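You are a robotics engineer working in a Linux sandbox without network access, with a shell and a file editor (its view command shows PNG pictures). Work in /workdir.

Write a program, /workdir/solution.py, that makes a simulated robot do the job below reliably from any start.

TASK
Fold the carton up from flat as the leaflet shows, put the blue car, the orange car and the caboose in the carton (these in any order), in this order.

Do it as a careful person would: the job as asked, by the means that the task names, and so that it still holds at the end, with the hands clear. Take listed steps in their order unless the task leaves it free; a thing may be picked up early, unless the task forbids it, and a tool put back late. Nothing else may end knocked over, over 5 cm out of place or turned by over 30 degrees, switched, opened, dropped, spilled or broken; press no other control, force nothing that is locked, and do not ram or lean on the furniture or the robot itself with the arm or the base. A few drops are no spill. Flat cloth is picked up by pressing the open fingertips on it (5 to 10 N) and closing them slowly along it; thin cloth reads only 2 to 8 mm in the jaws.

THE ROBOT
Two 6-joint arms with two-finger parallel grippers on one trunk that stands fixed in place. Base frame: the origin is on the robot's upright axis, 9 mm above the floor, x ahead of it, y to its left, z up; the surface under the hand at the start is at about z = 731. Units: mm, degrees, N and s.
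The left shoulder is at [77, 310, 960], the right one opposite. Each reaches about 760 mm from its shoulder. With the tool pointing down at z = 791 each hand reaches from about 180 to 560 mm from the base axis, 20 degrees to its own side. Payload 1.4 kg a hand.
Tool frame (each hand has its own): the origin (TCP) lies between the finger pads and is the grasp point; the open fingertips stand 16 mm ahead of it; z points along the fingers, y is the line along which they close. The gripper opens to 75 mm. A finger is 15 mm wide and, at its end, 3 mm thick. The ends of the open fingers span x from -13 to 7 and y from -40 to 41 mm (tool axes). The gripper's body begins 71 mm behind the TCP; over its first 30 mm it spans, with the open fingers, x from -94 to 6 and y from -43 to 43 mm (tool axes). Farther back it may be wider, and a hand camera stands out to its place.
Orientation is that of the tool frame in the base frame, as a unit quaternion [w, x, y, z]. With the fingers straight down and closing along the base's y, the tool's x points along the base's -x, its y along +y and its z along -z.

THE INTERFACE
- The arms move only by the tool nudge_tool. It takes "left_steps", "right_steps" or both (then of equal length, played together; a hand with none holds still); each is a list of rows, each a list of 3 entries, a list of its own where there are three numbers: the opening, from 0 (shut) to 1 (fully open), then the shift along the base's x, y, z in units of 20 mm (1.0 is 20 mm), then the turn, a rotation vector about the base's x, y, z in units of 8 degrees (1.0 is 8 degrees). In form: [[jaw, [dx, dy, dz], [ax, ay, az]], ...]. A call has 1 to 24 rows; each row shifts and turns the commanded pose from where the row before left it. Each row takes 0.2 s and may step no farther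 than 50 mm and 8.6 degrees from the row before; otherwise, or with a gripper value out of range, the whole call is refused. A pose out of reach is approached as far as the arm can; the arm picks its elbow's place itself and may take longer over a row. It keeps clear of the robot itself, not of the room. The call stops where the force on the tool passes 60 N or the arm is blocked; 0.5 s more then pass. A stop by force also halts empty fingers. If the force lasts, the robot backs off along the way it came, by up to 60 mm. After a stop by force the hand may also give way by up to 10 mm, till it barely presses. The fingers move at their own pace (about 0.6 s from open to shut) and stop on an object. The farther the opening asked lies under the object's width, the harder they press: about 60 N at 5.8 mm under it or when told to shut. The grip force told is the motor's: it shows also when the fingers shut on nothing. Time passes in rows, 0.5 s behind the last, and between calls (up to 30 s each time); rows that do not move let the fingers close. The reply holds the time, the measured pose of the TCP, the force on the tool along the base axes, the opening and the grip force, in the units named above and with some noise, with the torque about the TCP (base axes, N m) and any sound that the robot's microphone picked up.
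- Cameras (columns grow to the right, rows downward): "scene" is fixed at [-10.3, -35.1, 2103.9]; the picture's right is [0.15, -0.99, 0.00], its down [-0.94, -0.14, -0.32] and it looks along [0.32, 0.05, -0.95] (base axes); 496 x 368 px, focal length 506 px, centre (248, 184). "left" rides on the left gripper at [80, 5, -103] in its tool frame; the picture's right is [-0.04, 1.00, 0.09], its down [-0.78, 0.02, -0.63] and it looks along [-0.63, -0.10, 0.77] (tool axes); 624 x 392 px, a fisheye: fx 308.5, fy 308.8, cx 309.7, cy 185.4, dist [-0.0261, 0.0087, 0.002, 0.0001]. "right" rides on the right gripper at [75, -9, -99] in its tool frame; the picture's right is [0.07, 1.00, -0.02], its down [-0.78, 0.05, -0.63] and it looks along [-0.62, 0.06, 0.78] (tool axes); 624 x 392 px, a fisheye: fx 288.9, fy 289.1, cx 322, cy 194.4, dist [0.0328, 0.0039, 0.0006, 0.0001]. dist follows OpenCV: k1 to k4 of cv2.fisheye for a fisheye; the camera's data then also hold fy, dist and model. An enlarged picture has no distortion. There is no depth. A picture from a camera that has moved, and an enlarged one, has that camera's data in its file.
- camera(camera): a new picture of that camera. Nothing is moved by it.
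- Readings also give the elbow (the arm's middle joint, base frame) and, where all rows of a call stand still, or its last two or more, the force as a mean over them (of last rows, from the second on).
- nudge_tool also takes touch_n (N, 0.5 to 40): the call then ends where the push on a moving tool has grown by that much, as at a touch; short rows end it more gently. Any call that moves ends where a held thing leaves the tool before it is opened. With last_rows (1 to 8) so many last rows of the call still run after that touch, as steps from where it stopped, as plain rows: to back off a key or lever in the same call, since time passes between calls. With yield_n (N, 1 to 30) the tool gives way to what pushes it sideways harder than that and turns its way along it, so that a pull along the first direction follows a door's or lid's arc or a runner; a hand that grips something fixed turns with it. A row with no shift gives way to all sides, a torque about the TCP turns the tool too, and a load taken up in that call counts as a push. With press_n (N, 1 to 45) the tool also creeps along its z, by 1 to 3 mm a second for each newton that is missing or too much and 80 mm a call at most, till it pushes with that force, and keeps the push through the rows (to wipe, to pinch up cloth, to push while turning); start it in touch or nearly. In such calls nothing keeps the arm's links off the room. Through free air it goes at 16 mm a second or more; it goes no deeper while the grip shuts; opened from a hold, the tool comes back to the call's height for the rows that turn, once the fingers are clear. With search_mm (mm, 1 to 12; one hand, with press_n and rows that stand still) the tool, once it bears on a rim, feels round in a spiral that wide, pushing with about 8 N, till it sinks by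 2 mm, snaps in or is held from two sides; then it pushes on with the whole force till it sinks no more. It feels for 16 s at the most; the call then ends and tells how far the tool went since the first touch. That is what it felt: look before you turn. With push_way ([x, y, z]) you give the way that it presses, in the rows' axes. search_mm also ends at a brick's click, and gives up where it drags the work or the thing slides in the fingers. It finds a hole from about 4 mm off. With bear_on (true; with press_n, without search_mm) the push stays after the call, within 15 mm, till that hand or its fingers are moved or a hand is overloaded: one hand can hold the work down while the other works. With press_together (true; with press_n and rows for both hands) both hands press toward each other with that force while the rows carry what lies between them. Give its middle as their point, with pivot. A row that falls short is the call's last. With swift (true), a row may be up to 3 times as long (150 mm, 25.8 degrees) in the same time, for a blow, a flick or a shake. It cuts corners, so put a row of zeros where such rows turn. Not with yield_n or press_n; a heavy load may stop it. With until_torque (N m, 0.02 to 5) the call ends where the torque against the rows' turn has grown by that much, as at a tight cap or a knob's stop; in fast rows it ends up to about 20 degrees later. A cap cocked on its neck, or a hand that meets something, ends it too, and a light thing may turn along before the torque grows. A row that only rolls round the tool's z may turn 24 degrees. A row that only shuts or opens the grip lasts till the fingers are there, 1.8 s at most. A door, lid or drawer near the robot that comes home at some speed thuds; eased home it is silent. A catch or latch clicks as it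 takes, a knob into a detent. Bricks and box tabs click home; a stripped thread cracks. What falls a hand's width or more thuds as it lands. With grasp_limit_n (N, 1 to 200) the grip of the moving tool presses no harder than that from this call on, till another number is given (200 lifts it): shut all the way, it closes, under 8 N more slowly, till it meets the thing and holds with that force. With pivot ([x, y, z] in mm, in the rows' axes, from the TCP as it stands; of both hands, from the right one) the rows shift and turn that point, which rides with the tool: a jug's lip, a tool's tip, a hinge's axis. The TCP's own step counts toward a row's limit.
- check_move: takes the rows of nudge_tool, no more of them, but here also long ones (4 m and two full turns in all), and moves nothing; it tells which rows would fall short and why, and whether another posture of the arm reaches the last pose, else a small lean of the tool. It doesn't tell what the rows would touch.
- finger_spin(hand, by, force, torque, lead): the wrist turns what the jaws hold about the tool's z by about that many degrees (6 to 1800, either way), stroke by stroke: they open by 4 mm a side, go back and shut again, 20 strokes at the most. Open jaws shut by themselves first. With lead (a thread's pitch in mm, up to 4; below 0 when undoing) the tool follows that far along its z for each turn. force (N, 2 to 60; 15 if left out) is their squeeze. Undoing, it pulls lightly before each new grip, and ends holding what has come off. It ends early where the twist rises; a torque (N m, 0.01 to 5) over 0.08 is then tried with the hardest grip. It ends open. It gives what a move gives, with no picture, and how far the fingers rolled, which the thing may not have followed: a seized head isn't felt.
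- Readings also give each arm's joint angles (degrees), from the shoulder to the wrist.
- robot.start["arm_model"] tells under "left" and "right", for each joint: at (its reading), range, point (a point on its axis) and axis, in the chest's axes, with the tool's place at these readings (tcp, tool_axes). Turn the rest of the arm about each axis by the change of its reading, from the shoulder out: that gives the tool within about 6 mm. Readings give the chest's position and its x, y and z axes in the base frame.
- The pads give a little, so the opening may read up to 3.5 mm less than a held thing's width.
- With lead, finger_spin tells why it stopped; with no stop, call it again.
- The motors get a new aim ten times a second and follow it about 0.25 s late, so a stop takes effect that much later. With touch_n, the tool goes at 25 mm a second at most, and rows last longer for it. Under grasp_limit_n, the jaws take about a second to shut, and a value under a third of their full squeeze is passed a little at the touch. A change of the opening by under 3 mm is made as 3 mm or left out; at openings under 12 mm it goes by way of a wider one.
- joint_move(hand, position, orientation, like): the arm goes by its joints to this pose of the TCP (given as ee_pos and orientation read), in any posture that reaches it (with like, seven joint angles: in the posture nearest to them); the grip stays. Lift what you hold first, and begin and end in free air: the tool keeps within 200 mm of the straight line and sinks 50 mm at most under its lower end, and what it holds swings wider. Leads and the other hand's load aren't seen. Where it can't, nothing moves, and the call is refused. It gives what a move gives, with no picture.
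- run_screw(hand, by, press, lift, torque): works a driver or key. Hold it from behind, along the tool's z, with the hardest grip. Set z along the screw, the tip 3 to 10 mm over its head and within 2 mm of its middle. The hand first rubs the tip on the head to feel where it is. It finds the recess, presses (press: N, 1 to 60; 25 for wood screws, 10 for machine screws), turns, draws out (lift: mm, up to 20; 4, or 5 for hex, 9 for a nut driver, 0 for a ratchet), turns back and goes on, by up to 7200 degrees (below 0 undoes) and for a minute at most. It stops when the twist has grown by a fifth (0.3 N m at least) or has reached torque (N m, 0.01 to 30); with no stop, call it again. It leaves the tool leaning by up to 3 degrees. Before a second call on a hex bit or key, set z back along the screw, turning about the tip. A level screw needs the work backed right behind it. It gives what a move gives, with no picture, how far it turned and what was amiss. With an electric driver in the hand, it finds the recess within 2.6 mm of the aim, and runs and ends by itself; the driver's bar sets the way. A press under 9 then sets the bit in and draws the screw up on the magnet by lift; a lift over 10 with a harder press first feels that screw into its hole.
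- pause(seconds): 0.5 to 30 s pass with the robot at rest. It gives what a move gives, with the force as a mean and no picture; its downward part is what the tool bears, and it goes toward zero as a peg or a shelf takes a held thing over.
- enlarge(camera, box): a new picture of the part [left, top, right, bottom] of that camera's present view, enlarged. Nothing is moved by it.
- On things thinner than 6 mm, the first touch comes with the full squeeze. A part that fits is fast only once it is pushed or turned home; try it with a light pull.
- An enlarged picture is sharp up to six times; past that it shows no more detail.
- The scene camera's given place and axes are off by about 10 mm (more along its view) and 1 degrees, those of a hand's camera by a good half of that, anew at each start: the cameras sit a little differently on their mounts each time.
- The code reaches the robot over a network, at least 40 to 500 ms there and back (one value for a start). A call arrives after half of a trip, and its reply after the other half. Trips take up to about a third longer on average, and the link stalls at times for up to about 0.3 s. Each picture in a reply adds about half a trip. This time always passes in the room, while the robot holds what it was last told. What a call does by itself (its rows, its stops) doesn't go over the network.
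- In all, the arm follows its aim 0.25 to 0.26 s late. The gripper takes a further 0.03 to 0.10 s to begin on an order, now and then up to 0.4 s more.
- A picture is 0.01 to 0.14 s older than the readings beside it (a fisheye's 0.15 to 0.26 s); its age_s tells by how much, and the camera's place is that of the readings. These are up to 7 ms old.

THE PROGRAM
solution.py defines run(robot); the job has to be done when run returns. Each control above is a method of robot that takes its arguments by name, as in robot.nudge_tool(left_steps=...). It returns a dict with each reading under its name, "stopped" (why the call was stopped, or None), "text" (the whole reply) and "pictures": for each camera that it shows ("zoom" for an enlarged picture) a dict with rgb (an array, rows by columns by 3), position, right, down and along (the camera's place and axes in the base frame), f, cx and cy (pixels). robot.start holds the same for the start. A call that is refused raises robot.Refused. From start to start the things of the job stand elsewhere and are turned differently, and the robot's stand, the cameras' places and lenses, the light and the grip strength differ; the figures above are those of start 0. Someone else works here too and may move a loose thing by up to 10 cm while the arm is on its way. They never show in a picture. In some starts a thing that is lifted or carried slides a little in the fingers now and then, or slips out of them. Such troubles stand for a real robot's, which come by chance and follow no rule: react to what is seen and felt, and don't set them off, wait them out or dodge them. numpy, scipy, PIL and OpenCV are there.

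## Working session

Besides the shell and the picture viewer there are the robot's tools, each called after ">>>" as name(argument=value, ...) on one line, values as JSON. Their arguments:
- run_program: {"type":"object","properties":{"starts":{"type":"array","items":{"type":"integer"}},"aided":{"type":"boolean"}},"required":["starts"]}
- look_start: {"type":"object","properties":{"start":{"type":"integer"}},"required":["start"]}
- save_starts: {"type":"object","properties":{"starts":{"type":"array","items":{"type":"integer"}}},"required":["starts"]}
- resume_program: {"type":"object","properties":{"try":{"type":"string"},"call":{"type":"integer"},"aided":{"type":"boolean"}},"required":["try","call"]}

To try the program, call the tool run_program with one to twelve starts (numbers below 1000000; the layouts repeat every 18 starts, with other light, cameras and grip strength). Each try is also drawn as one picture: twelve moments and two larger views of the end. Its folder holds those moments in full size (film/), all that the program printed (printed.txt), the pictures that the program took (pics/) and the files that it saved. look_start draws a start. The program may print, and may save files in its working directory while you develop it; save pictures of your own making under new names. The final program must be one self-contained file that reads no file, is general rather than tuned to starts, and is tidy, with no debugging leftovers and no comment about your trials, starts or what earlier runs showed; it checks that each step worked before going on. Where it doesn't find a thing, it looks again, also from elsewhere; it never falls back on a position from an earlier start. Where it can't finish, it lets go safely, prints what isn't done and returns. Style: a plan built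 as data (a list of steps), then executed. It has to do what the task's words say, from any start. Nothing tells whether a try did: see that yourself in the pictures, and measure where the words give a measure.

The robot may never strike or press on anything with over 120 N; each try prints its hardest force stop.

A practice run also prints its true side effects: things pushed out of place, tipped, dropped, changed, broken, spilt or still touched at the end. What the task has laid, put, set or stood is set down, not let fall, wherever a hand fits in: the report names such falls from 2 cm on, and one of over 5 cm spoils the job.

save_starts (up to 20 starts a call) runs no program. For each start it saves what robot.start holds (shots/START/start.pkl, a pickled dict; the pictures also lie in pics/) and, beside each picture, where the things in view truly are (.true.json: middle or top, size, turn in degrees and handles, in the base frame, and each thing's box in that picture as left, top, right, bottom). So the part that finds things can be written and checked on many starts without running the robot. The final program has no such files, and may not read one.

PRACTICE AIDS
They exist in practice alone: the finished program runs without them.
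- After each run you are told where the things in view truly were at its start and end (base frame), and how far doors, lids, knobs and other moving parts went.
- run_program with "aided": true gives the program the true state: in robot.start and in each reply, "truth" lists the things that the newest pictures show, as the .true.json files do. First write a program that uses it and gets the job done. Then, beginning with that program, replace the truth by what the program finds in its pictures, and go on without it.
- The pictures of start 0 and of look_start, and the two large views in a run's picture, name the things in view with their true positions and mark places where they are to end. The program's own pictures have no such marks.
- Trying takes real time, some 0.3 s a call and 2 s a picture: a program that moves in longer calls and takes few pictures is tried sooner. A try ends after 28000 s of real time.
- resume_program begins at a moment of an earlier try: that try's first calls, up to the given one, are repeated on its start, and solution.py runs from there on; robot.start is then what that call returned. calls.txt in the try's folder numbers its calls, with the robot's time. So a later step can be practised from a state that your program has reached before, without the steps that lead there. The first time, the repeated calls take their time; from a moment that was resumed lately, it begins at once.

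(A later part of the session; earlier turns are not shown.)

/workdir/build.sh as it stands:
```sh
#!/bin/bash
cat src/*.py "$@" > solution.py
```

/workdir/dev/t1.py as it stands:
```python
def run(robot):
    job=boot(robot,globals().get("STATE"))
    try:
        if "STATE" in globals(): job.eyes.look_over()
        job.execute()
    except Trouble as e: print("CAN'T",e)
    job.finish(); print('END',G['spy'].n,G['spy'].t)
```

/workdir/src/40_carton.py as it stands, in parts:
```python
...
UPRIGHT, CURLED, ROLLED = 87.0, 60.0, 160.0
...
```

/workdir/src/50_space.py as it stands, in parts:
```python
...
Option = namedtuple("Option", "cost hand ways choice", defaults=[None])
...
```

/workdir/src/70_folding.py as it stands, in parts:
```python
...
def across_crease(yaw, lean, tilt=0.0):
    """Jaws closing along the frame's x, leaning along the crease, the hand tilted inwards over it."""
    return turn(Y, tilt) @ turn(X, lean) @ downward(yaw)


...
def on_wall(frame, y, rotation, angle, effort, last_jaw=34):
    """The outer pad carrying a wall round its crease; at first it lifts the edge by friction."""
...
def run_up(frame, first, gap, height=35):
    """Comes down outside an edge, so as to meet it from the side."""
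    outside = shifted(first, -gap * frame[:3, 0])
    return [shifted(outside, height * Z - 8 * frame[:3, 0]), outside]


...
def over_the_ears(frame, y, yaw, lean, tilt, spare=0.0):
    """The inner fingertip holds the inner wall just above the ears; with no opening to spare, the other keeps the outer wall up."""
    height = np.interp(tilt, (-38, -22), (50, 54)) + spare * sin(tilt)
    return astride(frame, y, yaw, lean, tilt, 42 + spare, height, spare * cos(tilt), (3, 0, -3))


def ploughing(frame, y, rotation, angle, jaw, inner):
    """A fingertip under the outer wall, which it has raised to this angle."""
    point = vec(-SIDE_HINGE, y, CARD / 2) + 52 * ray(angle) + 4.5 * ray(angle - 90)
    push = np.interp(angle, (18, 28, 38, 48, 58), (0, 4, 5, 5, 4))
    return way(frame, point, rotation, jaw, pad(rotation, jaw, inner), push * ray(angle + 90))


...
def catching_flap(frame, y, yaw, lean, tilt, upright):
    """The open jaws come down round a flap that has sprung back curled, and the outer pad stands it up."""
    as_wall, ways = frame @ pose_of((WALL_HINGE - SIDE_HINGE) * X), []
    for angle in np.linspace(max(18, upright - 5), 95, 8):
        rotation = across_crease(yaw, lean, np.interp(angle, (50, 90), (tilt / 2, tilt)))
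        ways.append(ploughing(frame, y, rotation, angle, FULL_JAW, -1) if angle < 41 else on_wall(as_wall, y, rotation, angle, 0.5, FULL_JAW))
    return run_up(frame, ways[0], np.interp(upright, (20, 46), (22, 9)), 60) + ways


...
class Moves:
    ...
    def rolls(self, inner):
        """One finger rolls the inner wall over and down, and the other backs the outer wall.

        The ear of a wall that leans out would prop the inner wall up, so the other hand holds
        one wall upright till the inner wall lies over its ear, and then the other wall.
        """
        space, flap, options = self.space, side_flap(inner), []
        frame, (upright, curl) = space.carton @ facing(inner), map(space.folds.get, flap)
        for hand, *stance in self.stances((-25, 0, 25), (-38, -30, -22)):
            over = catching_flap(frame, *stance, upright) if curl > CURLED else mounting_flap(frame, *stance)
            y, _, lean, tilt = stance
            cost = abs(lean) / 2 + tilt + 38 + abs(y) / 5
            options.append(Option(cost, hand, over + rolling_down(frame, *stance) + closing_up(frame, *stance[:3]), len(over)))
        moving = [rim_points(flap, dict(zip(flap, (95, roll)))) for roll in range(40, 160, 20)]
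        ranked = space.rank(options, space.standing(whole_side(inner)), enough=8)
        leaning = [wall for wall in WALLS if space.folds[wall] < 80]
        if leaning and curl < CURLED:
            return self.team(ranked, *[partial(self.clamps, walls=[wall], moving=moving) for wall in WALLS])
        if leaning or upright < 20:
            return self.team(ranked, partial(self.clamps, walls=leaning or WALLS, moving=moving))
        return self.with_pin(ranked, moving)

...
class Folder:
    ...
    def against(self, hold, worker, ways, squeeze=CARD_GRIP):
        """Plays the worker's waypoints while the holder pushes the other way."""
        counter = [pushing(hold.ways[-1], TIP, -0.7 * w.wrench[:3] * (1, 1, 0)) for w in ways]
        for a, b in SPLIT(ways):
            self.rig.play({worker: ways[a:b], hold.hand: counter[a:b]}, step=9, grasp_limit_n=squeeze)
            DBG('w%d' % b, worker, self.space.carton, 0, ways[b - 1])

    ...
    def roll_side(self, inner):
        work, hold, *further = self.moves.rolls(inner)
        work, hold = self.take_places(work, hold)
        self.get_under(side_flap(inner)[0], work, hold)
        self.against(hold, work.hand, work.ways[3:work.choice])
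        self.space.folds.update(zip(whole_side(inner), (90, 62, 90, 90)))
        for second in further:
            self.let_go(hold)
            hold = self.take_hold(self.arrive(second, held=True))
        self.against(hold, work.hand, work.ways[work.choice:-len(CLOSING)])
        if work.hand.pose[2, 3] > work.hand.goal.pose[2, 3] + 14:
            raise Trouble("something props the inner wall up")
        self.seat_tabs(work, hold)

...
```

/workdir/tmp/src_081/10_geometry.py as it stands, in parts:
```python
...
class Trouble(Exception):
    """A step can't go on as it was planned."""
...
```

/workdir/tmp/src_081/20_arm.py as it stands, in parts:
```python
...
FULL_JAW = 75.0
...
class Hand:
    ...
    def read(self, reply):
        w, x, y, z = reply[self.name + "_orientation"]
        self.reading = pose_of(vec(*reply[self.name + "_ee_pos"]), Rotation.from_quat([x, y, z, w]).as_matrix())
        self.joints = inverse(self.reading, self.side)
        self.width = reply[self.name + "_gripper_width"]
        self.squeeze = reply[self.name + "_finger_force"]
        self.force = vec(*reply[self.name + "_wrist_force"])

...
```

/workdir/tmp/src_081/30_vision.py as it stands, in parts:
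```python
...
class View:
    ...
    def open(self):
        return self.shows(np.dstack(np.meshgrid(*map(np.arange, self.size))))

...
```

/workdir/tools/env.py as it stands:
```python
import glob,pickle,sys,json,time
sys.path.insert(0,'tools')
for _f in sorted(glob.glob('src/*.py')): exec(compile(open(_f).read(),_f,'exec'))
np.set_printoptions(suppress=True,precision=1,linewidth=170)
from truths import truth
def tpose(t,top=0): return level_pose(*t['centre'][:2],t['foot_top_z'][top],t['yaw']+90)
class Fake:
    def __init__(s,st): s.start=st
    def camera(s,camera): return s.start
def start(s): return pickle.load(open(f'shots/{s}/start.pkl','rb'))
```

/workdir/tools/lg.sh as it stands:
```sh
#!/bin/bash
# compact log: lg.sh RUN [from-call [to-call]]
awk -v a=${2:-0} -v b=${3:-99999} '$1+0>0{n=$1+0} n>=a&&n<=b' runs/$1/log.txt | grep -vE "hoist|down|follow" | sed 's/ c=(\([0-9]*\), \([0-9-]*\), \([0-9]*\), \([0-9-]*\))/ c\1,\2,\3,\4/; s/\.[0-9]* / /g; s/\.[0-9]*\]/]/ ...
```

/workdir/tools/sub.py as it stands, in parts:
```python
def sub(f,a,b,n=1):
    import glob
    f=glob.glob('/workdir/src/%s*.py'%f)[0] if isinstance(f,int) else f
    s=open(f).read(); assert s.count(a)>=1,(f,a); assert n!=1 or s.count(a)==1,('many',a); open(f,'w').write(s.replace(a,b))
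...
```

```bash
cd /workdir && cat src/20_arm.py; cat dev/dbg.py | head -120
```

```text
# ---------------------------------------------------------------- the arms

SHOULDER = vec(60, 300, 960)
SHOULDER_OFFSET = 20.0
LINKS = vec(264.0, 252.24, 74.0)
ELBOW_CRANK = np.radians(13.76)
WRIST_TO_TCP = vec(44.0, 0, 166.3)
JOINT_LOW = np.radians([-140, -80, 26, -87, -85, -116])
JOINT_HIGH = np.radians([140, 115, 165, 87, 85, 116])
JOINT_STIFFNESS = vec(350, 350, 350, 17, 14, 11.5) * 1000
FULL_JAW = 75.0
TIP = vec(1.5, 0, 16)

# Balls (x, y, z, radius) that fill the hand, in the tool's frame; a finger's y counts from its pad.
FINGER_BALLS = np.array([
    (1.5, 0, 12, 5), (1, 0, 3, 6), (-9, 0, 1, 5), (0, 2, -10, 7), (-18, 1, -12, 6),
    (-3, 6, -26, 10), (-30, 3, -26, 8), (-6, 10, -46, 14), (-46, 6, -46, 14)], float)
FINGER_CORNERS = np.array([
    (7, 0, 16), (7, 3, 16), (-4, 0, 16), (-4, 3, 16), (7, 7, -6), (-26, 4, -6), (7, 23, -44), (-64, 0, -44),
    (7, 23, -71), (7, 0, -71), (-85, 0, -71)], float)
FINGER_RIDGES = vec(((7, 3, 16), (7, 10, -20)), ((-4, 3, 16), (-40, 4, -20)))
PALM_CORNERS = np.array(list(product((-94, 6), (-50, 0, 50), (-62, -90))), float)
HAND_BALLS = np.array([
    (-16, 22, -78, 24), (-16, -22, -78, 24), (-72, 22, -78, 24), (-72, -22, -78, 24),
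    (-44, 0, -115, 32), (-44, 0, -165, 36), (87, 0, -116, 20), (55, 0, -112, 9), (22, 0, -108, 9)], float)


def axis_turns(axis, angles):
    """Rotation matrices about the x, y or z axis (0, 1, 2) for an array of radians."""
    a, b = (axis + 1) % 3, (axis + 2) % 3
    result = np.zeros(np.shape(angles) + (3, 3))
    result[..., axis, axis] = 1
    result[..., a, a] = result[..., b, b] = np.cos(angles)
    result[..., b, a], result[..., a, b] = np.sin(angles), -np.sin(angles)
    return result


def forward(joints, side):
    """Tool poses, and a point and the axis of each joint, for joint vectors."""
    heading = axis_turns(2, joints[..., 0])
    outward, across = heading[..., 0], heading[..., 1]
    pitch = np.cumsum(joints[..., 1:4], -1) - (0, ELBOW_CRANK, 0)
    points = [SHOULDER * (1, side, 1) + 0 * outward]
    points.append(points[0] + SHOULDER_OFFSET * outward)
    for k, length in enumerate(LINKS):
        angle = pitch[..., k, None]
        points.append(points[-1] + length * (np.sin(angle) * outward + np.cos(angle) * Z))
    wrist = heading @ axis_turns(1, pitch[..., 2])
    tool = wrist @ axis_turns(0, joints[..., 4]) @ axis_turns(2, joints[..., 5])
    axes = [heading[..., 2], across, across, across, wrist[..., 0], tool[..., 2]]
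    pose = pose_of(points[-1] + tool @ WRIST_TO_TCP, tool)
    return pose, np.stack(points + points[-1:], -2), np.stack(axes, -2)


def inverse(poses, side):
    """Joint vectors for tool poses; beyond the reach the elbow comes out straight."""
    tool = poses[..., :3, :3]
    wrist = poses[..., :3, 3] - tool @ WRIST_TO_TCP - SHOULDER * (1, side, 1)
    heading = np.arctan2(wrist[..., 1], wrist[..., 0])
    local = axis_turns(2, -heading) @ tool
    pitch = np.arctan2(local[..., 0, 2], local[..., 2, 2]) % (2 * np.pi)
    swing = -np.arcsin(np.clip(local[..., 1, 2], -1, 1))
    roll = np.arctan2(local[..., 1, 0], local[..., 1, 1])
    out = norm(wrist[..., :2]) - SHOULDER_OFFSET - LINKS[2] * np.sin(pitch)
    up = wrist[..., 2] - LINKS[2] * np.cos(pitch)
    upper, fore = LINKS[:2]
    bend = np.arccos(np.clip((out**2 + up**2 - upper**2 - fore**2) / (2 * upper * fore), -1, 1))
    lift = np.arctan2(out, up) - np.arctan2(fore * np.sin(bend), upper + fore * np.cos(bend))
    elbow = bend + ELBOW_CRANK
    return np.stack([heading, lift, elbow, pitch - lift - elbow, swing, roll], -1)


def arm_balls(joints, jaws, side):
    """Centres (poses x balls x 3) and radii of balls that fill fingers, hand and forearm."""
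    poses, points, axes = forward(joints, side)
    balls = np.vstack([FINGER_BALLS, FINGER_BALLS * (1, -1, 1, 1), HAND_BALLS])
    slide = np.repeat([0.5, -0.5, 0], [len(FINGER_BALLS)] * 2 + [len(HAND_BALLS)])
    local = balls[:, :3] + np.multiply.outer(np.outer(jaws, slide), Y)
    hand = local @ poses[:, :3, :3].transpose(0, 2, 1) + poses[:, None, :3, 3]
    elbow, wrist = points[:, 2], points[:, 3]
    motor = 0.85 * points[:, 4] + 0.15 * wrist - 68 * axes[:, 4]
    arm = [motor] + [wrist + share * (elbow - wrist) for share in np.linspace(0, 1, 6)]
    return np.concatenate([hand, np.stack(arm, 1)], 1), np.r_[balls[:, 3], 40, 51, 36, 33, 33, 36, 58]


# A waypoint: the tool's true pose, its opening, and the force and torque that it is to exert there.
Way = namedtuple("Way", "pose jaw wrench", defaults=[np.zeros(6)])


def way(frame, point, rotation, jaw, at=TIP, force=(0, 0, 0)):
    """Puts the tool's point `at` on a point, pushing there with a force; all in the given frame."""
    bare = Way(frame @ pose_of(point - rotation @ at, rotation), jaw)
    return pushing(bare, at, frame[:3, :3] @ force)


def pushing(waypoint, at, force):
    lever = waypoint.pose[:3, :3] @ at
    return waypoint._replace(wrench=waypoint.wrench + np.r_[force, np.cross(lever, force)])


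def shifted(waypoint, shift):
    return Way(pose_of(waypoint.pose[:3, 3] + shift, waypoint.pose[:3, :3]), waypoint.jaw)


class Hand:
    """One arm: what it reads, what it was told, and how its readings differ from the truth."""

    JOINTS, MOUNT, BASE, SAG = slice(0, 6), slice(6, 12), slice(12, 18), 18
    USUAL_ERRORS = np.r_[np.zeros(18), 2.0]
    ERROR_SPREAD = vec(1, 1.2, 2, 2.5, 2.5, 3.5, 6, 6, 6, 0.7, 0.7, 0.7, 7, 7, 7, 0.7, 1, 0.5, 1.5)

    def __init__(self, name, side, reply):
        self.name, self.side = name, side
        self.errors = self.USUAL_ERRORS.copy()
        self.load = None
        self.wariness = 0.0
        self.cast = PLAIN_CAST
        self.read(reply)
        self.command, self.jaw = self.reading, min(self.width, FULL_JAW)
        self.goal = self.here

    def read(self, reply):
        w, x, y, z = reply[self.name + "_orientation"]
        self.reading = pose_of(vec(*reply[self.name + "_ee_pos"]), Rotation.from_quat([x, y, z, w]).as_matrix())
        self.joints = inverse(self.reading, self.side)
        self.width = reply[self.name + "_gripper_width"]
        self.squeeze = reply[self.name + "_finger_force"]
        self.force = vec(*reply[self.name + "_wrist_force"])

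    def joint_errors(self, joints, errors):
        result = np.zeros_like(joints) + errors[self.JOINTS]
        pitch = np.cumsum(joints[..., 1:4], -1)[..., 1:] - (ELBOW_CRANK, 0)
        result[..., 2] += errors[self.SAG] * (np.sin(pitch) @ LINKS[1:] - 240) / 300
        return np.radians(result)

    def true_pose(self, joints, errors=None):
        errors = self.errors if errors is None else errors
        return nudged(forward(joints + self.joint_errors(joints, errors), self.side)[0], errors[self.BASE])

    def camera_pose(self, view, errors=None):
        errors = self.errors if errors is None else errors
        return self.true_pose(view.joints, errors) @ nudged(view.mount, errors[self.MOUNT])

    @property
    def pose(self):
        return self.true_pose(self.joints)

    @property
    def here(self):
        return Way(self.pose, self.jaw)

    def balls(self):
        """Balls that fill the whole arm as it stands."""
        joints = inverse(self.pose, self.side)
        centres, radii = arm_balls(joints[None], [self.width], self.side)
        upper_arm = np.linspace(*forward(joints, self.side)[1][1:3], 5)
        return np.vstack([centres[0], upper_arm]), np.r_[radii, [45] * 5]

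    def solve(self, ways):
        """Joint readings at the waypoints, and the commands that make the soft joints push as asked."""
        poses, base = np.array([w.pose for w in ways]), self.errors[self.BASE]
        joints = inverse(pose_of(poses[:, :3, 3] - base[:3], turn(-base[3:]) @ poses[:, :3, :3]), self.side)
        joints -= self.joint_errors(joints, self.errors)
        tools, points, axes = forward(joints, self.side)
        wrench = np.array([w.wrench for w in ways])[:, None]
        torque = np.cross(tools[:, None, :3, 3] - points, wrench[..., :3]) + wrench[..., 3:]
        return joints, joints + (torque * axes).sum(-1) / JOINT_STIFFNESS

    def postures(self, ways):
        """The joints at the waypoints as read, as commanded and as they truly stand."""
        return *self.solve(ways), inverse(np.array([w.pose for w in ways]), self.side)


class Rig:
    """The robot: turns waypoints into rows of nudge_tool and takes pictures."""

    ROWS_PER_CALL = 24

    def __init__(self, robot):
        self.robot = robot
        self.left, self.right = Hand("left", 1, robot.start), Hand("right", -1, robot.start)
        self.hands = [self.left, self.right]
        self.clicks = 0

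    def call(self, control, **arguments):
        try:
            return getattr(self.robot, control)(**arguments)
        except self.robot.Refused as refusal:
            raise Trouble("the robot refuses: %s" % refusal) from None

    def other(self, hand):
        return self.right if hand is self.left else self.left

    def rows(self, paths, step, swing):
        """Rows for hands that pass their waypoints together, the waypoint of each row, and the last commands."""
        poses = {hand: [hand.command, *forward(hand.solve(ways)[1], hand.side)[0]] for hand, ways in paths.items()}
        rows, aims = {hand: [] for hand in paths}, []
        for k in range(min(map(len, paths.values()))):
            changes = {hand: change_between(*poses[hand][k:k + 2]) for hand in paths}
            count = int(max(max(norm(c[:3]) / step, norm(c[3:]) / swing) for c in changes.values())) + 1
            aims += [k] * count
            for hand, change in changes.items():
                jaw = float(np.clip(paths[hand][k].jaw / FULL_JAW, 0, 1))
                rows[hand] += [[jaw, (change[:3] / count / 20).tolist(), (change[3:] / count / 8).tolist()]] * count
        return rows, aims, {hand: poses[hand][-1] for hand in paths}

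    def allows(self, hand, ways):
        """Asks the robot whether the hand could pass the waypoints without meeting the robot itself."""
        rows = self.rows({hand: ways[::-1][::len(ways) // self.ROWS_PER_CALL + 1][::-1]}, np.inf, np.inf)[0][hand]
        return "fall short" not in self.call("check_move", **{hand.name + "_steps": rows})["text"]

    def play(self, paths, step=40.0, swing=8.0, **options):
        """Moves through the waypoints, at most step mm and swing degrees in a row."""
        rows, aims, ends = self.rows(paths, step, swing)
        for first in range(0, len(aims), self.ROWS_PER_CALL):
            batch = {hand: hand_rows[first:first + self.ROWS_PER_CALL] for hand, hand_rows in rows.items()}
            reply = self.call("nudge_tool", **{hand.name + "_steps": batch[hand] for hand in batch}, **options)
            self.clicks += reply["text"].count("click")
            for hand in self.hands:
                hand.read(reply)
            for hand in batch:
                hand.jaw = batch[hand][-1][0] * FULL_JAW
            if reply["stopped"] or "out of reach" in reply["text"]:
                return self.pick_up_after(reply, paths, aims[first:], dict(options, step=step, swing=swing))
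        for hand, end in ends.items():
            hand.command, hand.goal = end, paths[hand][-1]

    def pick_up_after(self, reply, paths, aims, options):
        """A stop lets both arms go slack. If it was only card slipping off a pad, the move goes on."""
        for hand in self.hands:
            hand.command = hand.reading
        slipped = re.search(r"row (\d+).*left the tool", reply["text"])
        if not slipped or any(hand.load for hand in paths):
            for hand in self.hands:
                hand.goal = hand.here
                hand.wariness += 6 * (hand.name + " hand out of reach" in reply["text"])
            raise Trouble(reply["stopped"] or "a pose was out of reach")
        passed = aims[min(int(slipped[1]), len(aims) - 1)]
        count = min(map(len, paths.values()))
        self.play({hand: paths.get(hand, [hand.goal] * count)[passed:] for hand in self.hands}, **options)

    def move(self, hand, *ways, **options):
        self.play({hand: ways}, **options)

    def settle(self, hand, goal, tolerance=1.5):
        """In free air: takes out what the soft joints have left of the way to the goal."""
        for _ in range(3):
            hand.command = hand.reading
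            if norm(change_between(hand.pose, goal.pose) * (1, 1, 0.5, 1, 1, 0.5)) < tolerance:
                break
            self.move(hand, goal, goal, step=10)

    def hand_view(self, hand):
        view = View(self.call("camera", camera=hand.name)["pictures"][hand.name])
        view.hand, view.joints, view.mount = hand, hand.joints, np.linalg.inv(hand.reading) @ view.told
        view.pose, view.cast = hand.camera_pose(view), hand.cast
        for sign in (1, -1):
            view.hide(carry(hand.pose, (FINGER_CORNERS + hand.width / 2 * Y) * (1, sign, 1)), 12)
        view.hide(carry(hand.pose, PALM_CORNERS), 12)
        view.hide_balls(*self.other(hand).balls())
        return view

    def scene_view(self):
        view = View(self.call("camera", camera="scene")["pictures"]["scene"])
        for hand in self.hands:
            view.hide_balls(*hand.balls())
        return view


import pickle,time,zlib
np.set_printoptions(suppress=True,precision=1,linewidth=200)
class Spy:
    def __init__(s,r): s.r=r; s.start=r.start; s.Refused=r.Refused; s.T={}; s.n=0; s.note(r.start); s.seen=set(); s.pics=[]; s.t=0
    def note(s,r):
        for t in r.get('truth',[]): s.T[t['name']]=t
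        s.t=r.get('time_s',0) or getattr(s,'t',0)
    def __getattr__(s,k):
        def f(**kw):
            r=getattr(s.r,k)(**kw); s.note(r); s.n+=1
            if k=='nudge_tool':
                for l in r['text'].split('\n'):
                    if not l.startswith(('time_s','head pan','stops so far','left_','right_','chest','left joints allow','right joints allow','hardest')): print('  !',s.n,l[:170])
            if k=='check_move' and 'fall short' in r['text']:
                G['short']=G.get('short',0)+1
                if G['short'] in (1,2,9,30): print('  !',s.n,'CHECK',len(list(kw.values())[0]),list(kw)[0][0],r['text'][-420:].replace('\n',' '))
            if k=='nudge_tool': G['short']=0
            if k in('camera','enlarge') and 'space' in G:
                rig,space=G['rig'],G['space']
                pickle.dump(dict(n=s.n,cam=kw['camera'],pic=list(r['pictures'].values())[0],T=s.T,shift=G['shift'],hands=[(h.errors,h.reading,h.width,h.jaw) for h in rig.hands],casts=[h.cast for h in rig.hands],cars={k:tuple(v) for k,v in space.cars.items()},loads=[h.load and tuple(h.load) for h in rig.hands],
                    carton=space.carton,board=space.board,folds={tuple(k):v for k,v in space.folds.items()},tag=G.get('tag')),open('view_%03d.pkl'%s.n,'wb'))
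            return r
        return f
G={}
def tpose(t,top=0): return level_pose(*t['centre'][:2],t['foot_top_z'][top],t['yaw']+90)
def tfolds(T=None):
    T=T or G['spy'].T; g=lambda n:T.get('carton '+n,{}).get('now',0); S={1:'left ',-1:'right '}; F={-1:'front ',1:'back '}
    f={p:g(F[p.x]+'wall') for p in WALLS}; f.update({p:g(S[p.y]+F[p.x]+'ear') for p in EARS}); f.update({p:g(S[p.y]+'outer wall') for p in OUTERS})
    f.update({p:g(S[p.y]+'wall top')+g(S[p.y]+'inner wall') for p in INNERS}); return f
def angles():
    T=G['spy'].T; c=T.get('carton')
    now={''.join(w[0] for w in n.split()[1:]):round(t['now']) for n,t in sorted(T.items()) if n.startswith('carton') and 'now' in t}
    if c: now['c']=(*map(int,c['centre']),int(c['yaw']))
    ang=' '.join('%s=%s'%(k,v) for k,v in now.items() if v!=G.get('now',{}).get(k,0)); G['now']=now
    return ang
_P=print
def print(*a): open('log.txt','a').write(' '.join(map(str,a))+'\n')
def DBG(tag,hand,frame,inner,goal=None):
    R=frame[:3,:3].T@hand.pose[:3,:3]
    p=within(frame,carry(hand.pose,pad(R,hand.width,inner)))
    if goal is not None: p=frame[:3,:3].T@(hand.pose[:3,3]-goal.pose[:3,3])
    if 'hook' in G and tag[0]=='w': G['hook']()
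    print(G['spy'].n,tag,hand.name[0],p,'w%.0f g%.0f'%(hand.width,hand.squeeze),'F',(frame[:3,:3].T@hand.force).round().astype(int),'H%.0f'%G['rig'].other(hand).force[2],angles())
def SPLIT(w,n=0): k=G.get('split',99) if not n or G.get('split',99)==99 else n; return [(a,min(len(w),a+k)) for a in range(0,len(w),k)]
def zoom(rig,P,mm=150):
    v=G['scene']; u=v.project(P); h=mm*v.focal[0]/norm(P-v.pose[:3,3])
    rig.robot.enlarge(camera='scene',box=[max(0,u[0]-h*1.35),max(0,u[1]-h),min(496,u[0]+h*1.35),min(368,u[1]+h)])
def tcars(space):
    T=G['spy'].T; d=G['shift']
    for n in('blue car','orange car','caboose'):
        if n in T: space.cars[n]=Car(d@level_pose(*T[n]['centre'],T[n]['yaw']),vec(*T[n]['size']))
def tcarton(space):
    p=G['shift']@tpose(G['spy'].T['carton']); p[2,3]=space.carton[2,3]; space.carton=p
def save(job):
    rig,space=job.rig,job.space
    pickle.dump(dict(n=G['spy'].n,T=G['spy'].T,hands=[(h.errors,h.command,h.jaw) for h in rig.hands],casts=[h.cast for h in rig.hands],cars={k:tuple(v) for k,v in space.cars.items()},
      deeds={tuple(k):[d.__name__ for d in v] for k,v in job.folder.deeds.items()},clicked=[tuple(p) for p in job.folder.clicked],set_down=job.packer.set_down,carton=space.carton,board=space.board,folds={tuple(k):v for k,v in space.folds.items()},shift=G['shift']),open('state_%d.pkl'%G['spy'].n,'wb'))
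def carerr(n,c,rel=None):
    t=G['spy'].T.get(n)
    if not t or 'shift' not in G: return n[:2]+'?'
    tp=G['shift']@level_pose(*t['centre'],t['yaw'])
    if rel is not None: tp=rel@tp
    return '%s[%s y%d r%d L%+d]'%(n[:2],I(within(tp,c.pose[:3,3])),(yaw_of(c.pose)-yaw_of(tp)+90)%180-90,c.roll,c.size[0]-t['size'][0])
def boot(robot,state=None):
    G['spy']=spy=Spy(robot); job=Job(spy); rig,space,eyes=job.rig,job.space,job.eyes; G['t0']=time.time(); G['job']=job
    lo,lc,fc=eyes.look_over,eyes.locate_car,eyes.find_cars
    def look():
        G['tag']='look'; lo(); G['tag']=None; save(job); tf=tfolds(); t=ttrue(); angles()
        print(spy.n,'t%.0f r%.0f c%.0f'%(spy.t,time.time()-G['t0'],time.process_time()),'LOOK',I(tf.values()),'err',I([space.folds[k]-tf[k] for k in tf]),'|',I(change_between(t,space.carton)[[0,1,5]]),
          *['%s(%s t%d)%s'%(n[:2],I(within(tpose(spy.T['carton']),vec(*spy.T[n]['centre']))),spy.T[n]['tilt'],carerr(n,space.cars[n],space.carton@np.linalg.inv(t))[2:]) for n in space.packed()])
        for n,c in space.cars.items():
            if n not in space.packed() and n in spy.T and norm((c.pose[:3,3]-carry(G['shift'],vec(*spy.T[n]['centre'])))[:2])>14: print('! off',carerr(n,c).replace('[','(').replace(']',')'))
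    def locate(n):
        tag=G.get('tag'); G['tag']='car'; lc(n); G['tag']=tag; print(spy.n,'located',carerr(n,space.cars[n]))
    def find(ns):
        if 'shift' not in G:
            d=change_between(tpose(spy.T['carton']),space.carton); G['shift']=space.carton@np.linalg.inv(tpose(spy.T['carton'])); G['rig'],G['space']=rig,space
            print('carton',d,'board',change_between(tpose(spy.T['stock box kit board'],1),space.board)-d)
        tag=G.get('tag'); G['tag']='cars'; fc(ns); G['tag']=tag; print(spy.n,'found',*[carerr(n,c) for n,c in space.cars.items()])
    eyes.look_over,eyes.locate_car,eyes.find_cars=look,locate,find
    if state:
        s=pickle.loads(state); spy.T={**s['T'],**spy.T}; spy.n+=s['n']; space.carton,space.board,G['shift']=s['carton'],s['board'],s['shift']; space.folds={Panel(*k):v for k,v in s['folds'].items()}
        eyes.folds_seen=dict(space.folds); G['rig'],G['space']=rig,space
        for h,v in zip(rig.hands,s['hands']): h.errors,h.command,h.jaw=v; h.goal=h.here
        if 'casts' in s:
            for h,c in zip(rig.hands,s['casts']): h.cast=c
            space.cars={k:Car(*v) for k,v in s['cars'].items()}; job.folder.clicked={Panel(*p) for p in s['clicked']}; job.packer.set_down=s['set_down']
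            job.folder.deeds={p:[getattr(job.folder,d) for d in s.get('deeds',{}).get(tuple(p),['press_home']*(p in job.folder.clicked))] for p in INNERS}
        else:
            tcars(space); job.folder.clicked={p for p in INNERS if space.folds[p]>ROLLED}
            for h in rig.hands:
                v=eyes.lenses[h]; v.pose=h.camera_pose(v); v.take_white(carry(space.carton,vec(*product(range(-50,51,10),range(-70,71,10),[CARD])))); h.cast=v.cast
    else:
        eyes.survey(); save(job)
    return job
def I(v): return ' '.join('%d'%round(x) for x in v)
def ttrue():
    p=G['shift']@tpose(G['spy'].T['carton']); p[2,3]=G['space'].carton[2,3]; return p
def DBG2(m,hand):
    tip=hand.pose[:3,3]; print(G['spy'].n,'hover %s sh%.2f'%(hand.name[0],m.share()),within(m.carton,tip+m.slips[0][:3])-within(G['space'].carton,tip),m.slips[0][3:])
def DBG3(cs,score,due,new,old):
    n=[k for k,m in MODELS.items() if m is cs.model][0]
    if G.get('tag')!='look' or score<.35*due: print(G['spy'].n,'follow',carerr(n,new),'%.2f of %.0f'%(score/due,due),I(within(old.pose,new.pose[:3,3])))
def DBG4(m,k):
    if k>1 or m.share()<.85: print(G['spy'].n,'match %d sh%.2f'%(k,m.share()))
def DBG5(job,part,efforts):
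    print('==',part if isinstance(part,str) else ' '.join(map(str,part)),'%.0f'%efforts[part],'sb%d'%job.setbacks[part])
    if sum(job.setbacks.values())>G.get('most',4): raise Trouble('dev stop')
    G['split']=G.get('splits',{}).get(getattr(part,'kind',0),99)
```

```bash
cd /workdir && cat tools/sub.py && cat > tmp/e.py <<'EOF'
exec(open('tools/sub.py').read())
sub(70,'''    for angle in np.linspace(max(18, upright - 5), 95, 8):
        rotation = across_crease(yaw, lean, np.interp(angle, (50, 90), (tilt / 2, tilt)))
        ways.append(ploughing(frame, y, rotation, angle, FULL_JAW, -1) if angle < 41 else on_wall(as_wall, y, rotation, angle, 0.5, FULL_JAW))
    return run_up(frame, ways[0], np.interp(upright, (20, 46), (22, 9)), 60) + ways
''','''    for angle in [*np.linspace(max(18, upright - 5), 100, 8), 100, 100]:
        rotation = across_crease(yaw, lean, np.interp(angle, (50, 90), (tilt / 2, tilt)))
        ways.append(ploughing(frame, y, rotation, angle, FULL_JAW, -1) if angle < 41 else on_wall(as_wall, y, rotation, angle, 1, FULL_JAW))
    ways += [over_the_ears(frame, y, yaw, lean, tilt)] * 3
    return run_up(frame, ways[0], np.interp(upright, (20, 46), (22, 9)), 60) + ways
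''')
sub(70,'''            cost = abs(lean) / 2 + tilt + 38 + abs(y) / 5
            options.append(Option(cost, hand, over + rolling_down''','''            cost = abs(lean) / 2 + tilt + 38 + abs(y) / 5 + 4 * (curl > CURLED) * max(0, 98 - curl + tilt)
            options.append(Option(cost, hand, over + rolling_down''')
sub(70,'''        self.against(hold, work.hand, work.ways[3:work.choice])
''','''        self.against(hold, work.hand, work.ways[3:work.choice])
        if work.hand.squeeze > 14 and work.hand.width > 52:
            raise Trouble("the inner wall doesn't tip over")
''')
EOF
python3 tmp/e.py && tools/lg.sh 090_start21 | head -40; cat src/50_space.py
```

```text
def sub(f,a,b,n=1):
    import glob
    f=glob.glob('/workdir/src/%s*.py'%f)[0] if isinstance(f,int) else f
    s=open(f).read(); assert s.count(a)>=1,(f,a); assert n!=1 or s.count(a)==1,('many',a); open(f,'w').write(s.replace(a,b))
def cut(f,a,b,new):
    import glob
    f=glob.glob('/workdir/src/%s*.py'%f)[0] if isinstance(f,int) else f
    s=open(f).read(); i=s.index(a); j=s.index(b,i+1) if b else len(s); open(f,'w').write(s[:i]+new+s[j:])
448 hover l sh0 [0 1 0] [-0 0 0]
451 hold l [-1 -0 -2] w6 g0 F [-4 1 24] H-2 bw=90 fw=88 lbe=90 lfe=90 liw=86 low=90 lwt=94 rbe=79 rfe=81 riw=4 row=8 rwt=69 c
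455 hover r sh0 [ 0 -0 2] [-0 0 0]
458 under r [-3 -0 3] w75 g0 F [-6 -4 3] H-3 fw=86 rbe=91 rfe=98 row=5 c445,114,773,-95
460 w4 r [ -2 -12 -5 ] w75 g1 F [9 0 0] H22 bw=87 rbe=84 rfe=85 row=41
461 w7 r [-4 -8 -4] w75 g1 F [ 7 -2 0] H22 rbe=88 rfe=88 riw=3 row=72
462 w4 r [-6 -3 11] w68 g27 F [-3 -9 17] H21 rbe=99 rfe=98 riw=28 row=61
463 w4 r [-8 0 22 ] w61 g55 F [ 2 -3 26] H21 bw=91 fw=91 rbe=119 rfe=118 riw=101 row=72
464 w8 r [-8 3 21] w61 g55 F [ 1 -5 26] H22 row=73
465 w12 r [-7 5 21] w61 g55 F [-1 -4 25] H21 rbe=118 row=72
466 w16 r [-7 4 18] w61 g55 F [ 3 3 24] H20 bw=90 rbe=89 rfe=89 riw=100 row=69
467 w20 r [-6 3 16] w61 g55 F [ 3 2 23] H20 row=66
468 w24 r [-6 3 16] w61 g55 F [ 3 1 23] H20 
469 w4 r [-8 2 18] w61 g55 F [ 4 2 23] H20 bw=91 rbe=93 rfe=92 riw=99 row=67
470 w8 r [-7 3 16] w61 g55 F [ 5 1 22] H21 rbe=89 rfe=89 row=64
471 w12 r [-6 3 17 ] w61 g55 F [ 4 0 23] H21 
472 w4 r [-8 1 18] w61 g54 F [ 5 0 22] H21 rbe=102 rfe=101 riw=96 row=66
473 w8 r [-7 0 17] w61 g54 F [ 5 3 21] H21 rbe=89 rfe=89 riw=95 row=63
474 w12 r [-7 0 15 ] w61 g55 F [ 5 3 18] H21 row=60
475 w15 r [-7 0 15 ] w61 g55 F [ 5 1 19] H21 
476 w4 r [-8 -1 15] w61 g54 F [ 6 2 19] H22 rbe=90 riw=93 row=61
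477 w8 r [-7 -2 13] w61 g53 F [ 5 1 18] H21 rbe=89 riw=92 row=58
478 w12 r [-7 -2 13] w61 g53 F [ 5 2 17] H21 
479 w4 r [-9 -4 17] w60 g50 F [ -2 -12 16] H19 rbe=114 rfe=108 riw=94 row=61
480 w8 r [-8 -4 15] w60 g50 F [ 6 2 18] H21 rbe=106 rfe=100 riw=89 row=60
481 w12 r [-8 -5 13] w60 g50 F [ 6 3 16] H20 rbe=89 rfe=89 riw=88 row=57
482 w16 r [-8 -5 11] w60 g50 F [ 5 2 15] H20 row=54
483 w18 r [-8 -5 11] w60 g50 F [ 5 2 13] H21 
CAN'T the side wall doesn't close
# ---------------------------------------------------------------- room to move

BEAM = vec(-200, -440, 0), vec(165, 440, 861)
TRUNK = vec(-200, -190, 0), vec(70, 190, 2000)
FINGER_COUNT = 2 * len(FINGER_BALLS)
HAND_COUNT = FINGER_COUNT + len(HAND_BALLS)
HEADROOM = 65.0


class Space:
    """What is known of the things on the table, and how much room they leave the arms."""

    def __init__(self, carton, board):
        self.carton, self.board = carton, board
        self.folds = {panel: 0.0 for panel in WALLS + EARS + OUTERS + INNERS}
        self.cars = {}
        self.random, self.restlessness = np.random.default_rng(0), 0.0

    def without(self, names):
        """The same space with these cars left out."""
        rest = copy(self)
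        rest.cars = {name: car for name, car in self.cars.items() if name not in names}
        return rest

    def packed(self):
        """The names of the cars that lie within the carton's walls."""
        return [name for name, car in self.cars.items() if (np.abs(within(self.carton, car.pose[:3, 3])[:2]) < INSIDE).all()]

    def move_carton(self, pose):
        """The carton now lies at this pose, and what is in it has gone along."""
        change = pose @ np.linalg.inv(self.carton)
        self.cars.update({name: self.cars[name]._replace(pose=change @ self.cars[name].pose) for name in self.packed()})
        self.carton = pose

    def card(self):
        """Points on the rims of all panels."""
        return carry(self.carton, rim_points(PANELS, self.folds))

    def standing(self, without=()):
        """Points on the rims of the panels that have left the mat."""
        points = rim_points([panel for panel in self.folds if panel not in without], self.folds)
        return carry(self.carton, points[points[:, 2] > 20])

    def margins(self, hand, ways, card=()):
        """The mm left before a joint's end, the robot's body, the room, each car (halved) and the card, at each waypoint."""
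        jaws = [w.jaw for w in ways]
        gaps = []
        for posture in hand.postures(ways)[1:]:
            centres, radii = arm_balls(posture, jaws, hand.side)
            gaps.append(np.degrees(np.minimum(posture - JOINT_LOW, JOINT_HIGH - posture)) * (3, 3, 1, 3, 3, 3))
            gaps += [box_distance(centres, *box) - radii for box in (BEAM, TRUNK)]
        for side in (1, -1):
            gaps.append((norm(centres - SHOULDER * (1, side, 1)) - radii - 75)[:, :HAND_COUNT + 2])
        gaps = [gap - hand.wariness for gap in gaps]
        x, y, z = np.moveaxis(within(self.board, centres), -1, 0)
        leaflet = np.maximum(np.maximum((178 - x) * cos(30) + z * sin(30), z - 285), np.abs(y) - 270)
        gaps += [leaflet - radii, 545 - np.abs(y) - radii, (z - radii - 5)[:, FINGER_COUNT:]]
        for car in self.cars.values():
            gaps.append((box_distance(within(car.pose, centres), -car.size / 2, car.size / 2) - radii) / 2)
        if len(card):
            nearest = cdist(centres[:, :HAND_COUNT].reshape(-1, 3), card).min(1)
            gaps.append(nearest.reshape(len(ways), -1) - radii[:HAND_COUNT])
        return np.array([gap.min(1) for gap in gaps])

    def rank(self, options, card=(), enough=15.0):
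        """The options that have room, best first: their cost grows as the room gets tight."""
        ranked = []
        for hand in {option.hand for option in options}:
            own = [option for option in options if option.hand is hand]
            margins = self.margins(hand, [w for option in own for w in option.ways], card).min(0)
            least = np.minimum.reduceat(margins, np.cumsum([0] + [len(option.ways) for option in own[:-1]]))
            extras = 40 * np.maximum(0, 1 - least / enough)**2 + self.random.uniform(0, self.restlessness, len(own))
            ranked += [option._replace(cost=option.cost + extra) for option, extra, room in zip(own, extras, least) if room > 0]
        return sorted(ranked, key=lambda option: option.cost)

    def raised(self, hand, low):
        """Waypoints at travelling height over the given one, drawn aside as far as the reach needs; best first."""
        top = max([self.board[2, 3] + 60, *self.standing()[:, 2]])
        rise = max(0.0, top + HEADROOM + 30 * bool(hand.load) - low.pose[2, 3])
        inward = unit((SHOULDER * (1, hand.side, 1) - low.pose[:3, 3]) * (1, 1, 0))
        options = []
        for pull, away, tip in product((0, 20, -20, 45, -45, 80, 120), (0, 50), (0, 10, 20, 35)):
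            shift = rise * Z + pull * inward + away * hand.side * Y
            pose = nudged(low.pose, np.r_[shift, tip * np.cross(Z, inward)])
            options.append(Option(abs(pull) / 2 + away / 6 + tip, hand, [Way(pose, low.jaw)]))
        return [option.ways[0] for option in self.rank(options)]


# One way of doing a thing: what speaks against it, who does it, its waypoints, and what else was chosen.
Option = namedtuple("Option", "cost hand ways choice", defaults=[None])
NO_EFFORT = Option(0, None, None)


def cost_of(option):
    return option.cost


def best(options):
    if not options:
        raise NoRoom("the hands have no room for it")
    return min(options, key=cost_of)


def swept(hand, ways):
    """Balls that fill the arm at these waypoints, where it is commanded to be and where it is."""
    centres, radii = arm_balls(np.vstack(hand.postures(ways)[1:]), [w.jaw for w in ways] * 2, hand.side)
    return centres.reshape(2, -1, 3), np.tile(radii + hand.wariness / 2, len(ways))


def ball_gaps(first, second):
    """The room to spare between each ball of one arm and the other arm."""
    return np.min([(cdist(a, b) - second[1]).min(1) for a, b in zip(first[0], second[0])], 0) - first[1] - 12


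def gap_between(first, second):
    return ball_gaps(first, second).min()


def joint_path(hand, first, last):
    """Waypoints along the straight line between two postures."""
    ends = hand.solve([first, last])[0]
    count = int(np.degrees(np.abs(ends[1] - ends[0]).max()) / 12) + 2
    return [Way(hand.true_pose(joints), last.jaw) for joints in np.linspace(*ends, count)[1:-1]] + [last]


def line_path(first, last):
    count = int(norm(last.pose[:3, 3] - first.pose[:3, 3]) / 35) + 2
    return [Way(pose, last.jaw) for pose in poses_between(first.pose, last.pose, count)[1:]]


class Mover:
    """Takes the hands from place to place through free air."""

    def __init__(self, rig, space):
        self.rig, self.space = rig, space

    def routes(self, hand, goal, other=None):
        """Free ways to the goal, the shortest first; they keep clear of the other hand if that is given."""
        space, ends = self.space, [hand.here, goal]
        card, balls = space.standing(), other and swept(other, [other.here])
        tightest = np.minimum(2, space.margins(hand, ends).min(1) - 2)
        closest = other and min(0, gap_between(swept(hand, ends), balls) - 2)

        def free(path, high):
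            if (space.margins(hand, path).min(1) < tightest).any() or len(card) and space.margins(hand, high, card)[-1].min() < -3:
                return False
            return not other or gap_between(swept(hand, path), balls) > closest

        direct = line_path(hand.here, goal)
        short = len(direct) < 3 and norm(change_between(hand.pose, goal.pose)[3:]) < 45
        if (short or hand.load) and free(direct, direct):
            yield direct
        detours = [[]] + [[Way(pose_of(vec(x, hand.side * y, 960), downward()), goal.jaw)]
                          for y, x in product((120, 220, 320), (360, 300))]
        starts, stops = (space.raised(hand, end) or [end] for end in ends)
        for stride, detour in product((1, 7), detours):
            for start, stop in product(starts[::stride][:2], stops[::stride][:2]):
                corners = [start, *detour, stop]
                across = [w for pair in zip(corners, corners[1:]) for w in joint_path(hand, *pair)]
                path = line_path(hand.here, start) + across + line_path(stop, goal)
                if free(path, across):
                    yield path
                    break

    def go(self, hand, goal):
        """Takes the first way to the goal that the robot itself allows; tells whether there was one."""
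        for path in self.routes(hand, goal, self.rig.other(hand)):
            if self.rig.allows(hand, path):
                self.rig.move(hand, *path)
                return True
        return False

    def withdraw(self, hand, balls=None):
        """Takes the hand back to its own side, clear of the given balls; tells whether there was a way."""
        rests = [Option(abs(y - 340) / 10 + abs(x - 290) / 10, hand, [Way(pose_of(vec(x, hand.side * y, 950), downward()), hand.jaw)])
                 for x, y in product((230, 290, 340), range(180, 501, 40))]
        clear = [rest for rest in self.space.rank(rests) if balls is None or gap_between(swept(hand, rest.ways), balls) > 25]
        return any(self.go(hand, rest.ways[0]) for rest in clear[::3])

    def travel(self, hand, ways, other_stays=False):
        """Goes to the first waypoint, with the other hand clear of the way there and of those that follow."""
        other = self.rig.other(hand)
        for _ in range(4):
            clear = other_stays or gap_between(swept(hand, ways), swept(other, [other.here])) > 20
            if clear and self.go(hand, ways[0]):
                return
            needed = swept(hand, ways + next(self.routes(hand, ways[0]), []))
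            if not (not other_stays and self.withdraw(other, needed) or self.withdraw(hand)):
                break
        hand.wariness += 8
        raise Trouble("no free way for the %s hand" % hand.name)

    def back_off(self):
        """Both hands stop pressing, let go and rise clear of the work."""
        low = [hand for hand in self.rig.hands if hand.pose[2, 3] < self.space.board[2, 3] + 110]
        for rise, opening in ((5, 0), (0, 16), (80, 0)):
            for hand in low:
                jaw = min(hand.width + opening, FULL_JAW) if opening else hand.jaw
                with suppress(Trouble):
                    self.rig.move(hand, *[shifted(hand.here, rise * Z)._replace(jaw=jaw)] * 2, step=15)
```

```bash
cd /workdir && cat tmp/a.py | head -60; cat tools/ld.py; cat tools/brief.sh
```

```text
exec(open('tools/dry.py').read())
_print=print
def print(*a,**k): LOG.append(' '.join(map(str,a))[-40:])
box='box' in sys.argv
for a in [a for a in sys.argv[1:] if a!='box']:
    s,*d=map(int,a.split(',')); job=dry(s,'runs/058_start8/state_438.pkl' if box else None); space=job.space; t=time.time(); LOG.clear()
    if box: job.folder.clicked=set(INNERS)
    if d: space.carton=space.board@level_pose(d[0],d[1],0,d[2])
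    c=space.carton; job.execute(); job.finish()
    _print(a,c[:2,3].round(),round(yaw_of(c)),len(space.cars),'|'.join(LOG),[round(within(space.carton,c.pose[:3,3])[0]) for c in space.cars.values()],'%.0fs'%(time.time()-t),flush=True)
# offline job from a saved state:  exec(open('tools/ld.py').read()); job=load('runs/X/state_N.pkl')
import pickle,sys,numpy as np,glob,re
exec(''.join(open(f).read() for f in sorted(glob.glob('/workdir/src/*.py'))))
np.set_printoptions(suppress=True,precision=0,linewidth=200)
def load(f):
    s=pickle.load(open(f,'rb')); st=pickle.load(open('/workdir/shots/0/start.pkl','rb'))
    class R:
        start=st; Refused=KeyError
        def camera(self,camera): return st
    job=Job(R()); space=job.space
    space.carton,space.board=s['carton'],s['board']; space.folds={Panel(*k):v for k,v in s['folds'].items()}; space.cars={k:Car(*v) for k,v in s['cars'].items()}
    for h,v in zip(job.rig.hands,s['hands']): h.errors,h.command,h.jaw=v; h.reading=h.command; h.joints=inverse(h.reading,h.side); h.goal=h.here
    job.saved=s
    return job
#!/bin/bash
for r in "$@"; do echo "# $r"; grep -E "^==|LOOK|While|CAN|Not done|END|!|found|haul" runs/$r/log.txt | grep -v CHECK | sed -E 's/ r[0-9]+ c[0-9]+ LOOK/:/; s/ t[0-9]+:/:/; s/ err( -?[0-6]){10} \|( -?[0-9]+){3}//; s/ +! [0-9]+ heard: click.*/CK/; s/[0-9]+ haul (.).*c=/haul \1/; s/ sb0//; s/While trying to [^:]*:/TROUBLE/; s/( -?[0-2])+$//; s/\[[^]]*\]//g; s/, approached as far as the arm can//; s/ \(1 is at.*//; s/; the commanded.*//;s/: (89|90|91|88) (89|90|91|88) 90 90 90 90 90 90 179 179/: box/' | cut -c1-${W:-130} | awk '/^==|CK|haul|TROUBLE/{printf "%s ",$0; next}{print}' | awk '/^== (ear|wall)[ 0-9-]*: [ 0-9-]*$/{printf "%s%s ",substr($2,1,1),$5; next}{print}'; done
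```

```bash
cd /workdir && cat tools/dry.py | head -70; export OMP_NUM_THREADS=1; (timeout 550 python3 tmp/a.py 14 17 > tmp/o1.txt 2>&1 &  timeout 550 python3 tmp/a.py 1 15 > tmp/o2.txt 2>&1; wait); cut -c1-700 tmp/o1.txt tmp/o2.txt
```

```text
# planner without the simulator: hands go exactly where they are told
import glob
exec(open('tools/env.py').read())
def DBG(*a): pass
def SPLIT(w,n=0): return [(0,len(w))]
LOG=[]; G={}
def I(v): return ' '.join('%d'%round(x) for x in v)
def DBG5(job,part,efforts): LOG.append((part[:2] if isinstance(part,str) else part.kind[0]+''.join('-0+'[k+1] for k in part[1:]))+' %.0f'%efforts[part])
def _play(self,paths,*a,**k):
    for h,w in paths.items():
        h.joints=h.solve([w[-1]])[0][0]; h.reading=h.command=forward(h.joints,h.side)[0]; h.jaw=w[-1].jaw; h.goal=w[-1]
        h.width=36 if k.get('grasp_limit_n')==CAR_GRIP or h.load else max(h.jaw,h.jaw+15 if h.jaw==47 else 0)
    self.clicks+=2*(k.get('grasp_limit_n')==50)
Rig.play=_play; Rig.allows=lambda *a:True
Eyes.apparent_carton=lambda s,h,held:s.space.carton
Eyes.apparent_car=lambda s,h,n:s.space.cars[n]
Eyes.locate_car=Eyes.look_over=lambda *a:None
_sc=Folder.shift_carton
def sc(s,h): _sc(s,h); c=s.space.carton; LOG.append('MOVED %d %d %d'%(*c[:2,3],yaw_of(c)))
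Folder.shift_carton=sc
def dry(s,state=None):
    job=Job(Fake(start(s))); T=truth(s); space=job.space; space.carton,space.board=tpose(T['carton']),tpose(T['stock box kit board'],1)
    for n in MODELS:
        if n in T: space.cars[n]=Car(level_pose(*T[n]['centre'],T[n]['yaw']),vec(*T[n]['size']),90*(T[n]['tilt']>45))
    if state:
        st=pickle.load(open(state,'rb')); space.folds={Panel(*k):v for k,v in st['folds'].items()}
    return job
14 [480.  43.] -10 3 bl 0|ca 0|w-0 16|w-0 21|w-0 2|w+0 35|MOVED 421 40 0|w+0 13|w+0 13|e-+ 14|e-- 15|e++ 17|e+- 17|o0+ 0|o0- 7|i0+ 0|i0+ 0|i0- 0|i0- 0|bl 6|ca 4|or 6 [-52, 50, 0] 91s
17 [388. 150.] 14 3 ca 0|w-0 10|w-0 10|w-0 10|w+0 8|w+0 8|w+0 8|e-- 14|e++ 17|e-+ 20|e+- 23|o0+ 0|o0- 52|MOVED 382 188 -6|i0+ 0|i0+ 0|i0- 15|i0- 0|bl 58|MOVED 382 47 -24|ca 0|or 2 [52, -50, 1] 127s
1 [413. 116.] 13 3 bl 0|w-0 10|w-0 10|w-0 10|w+0 16|w+0 16|w+0 10|e-+ 14|e++ 14|e-- 15|e+- 20|o0+ 0|o0- 10|i0+ 0|i0+ 0|i0- 10|i0- 1|bl 10|ca 0|or 10 [-52, 50, 0] 102s
15 [479. -78.] -3 3 ca 0|w-0 13|w-0 13|w-0 13|w+0 inf|MOVED 435 9 -6|w+0 27|MOVED 422 -69 -6|w+0 13|e-+ 14|e-- 16|e++ 17|e+- 14|o0+ 0|o0- 82|MOVED 446 -12 0|i0+ 5|i0+ 0|i0- 0|i0- 0|bl 12|or 7|ca 4 [-52, 53, 0] 127s
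```

```bash
cd /workdir && ./build.sh dev/dbg.py dev/t1.py
```

```text
(no output)
```

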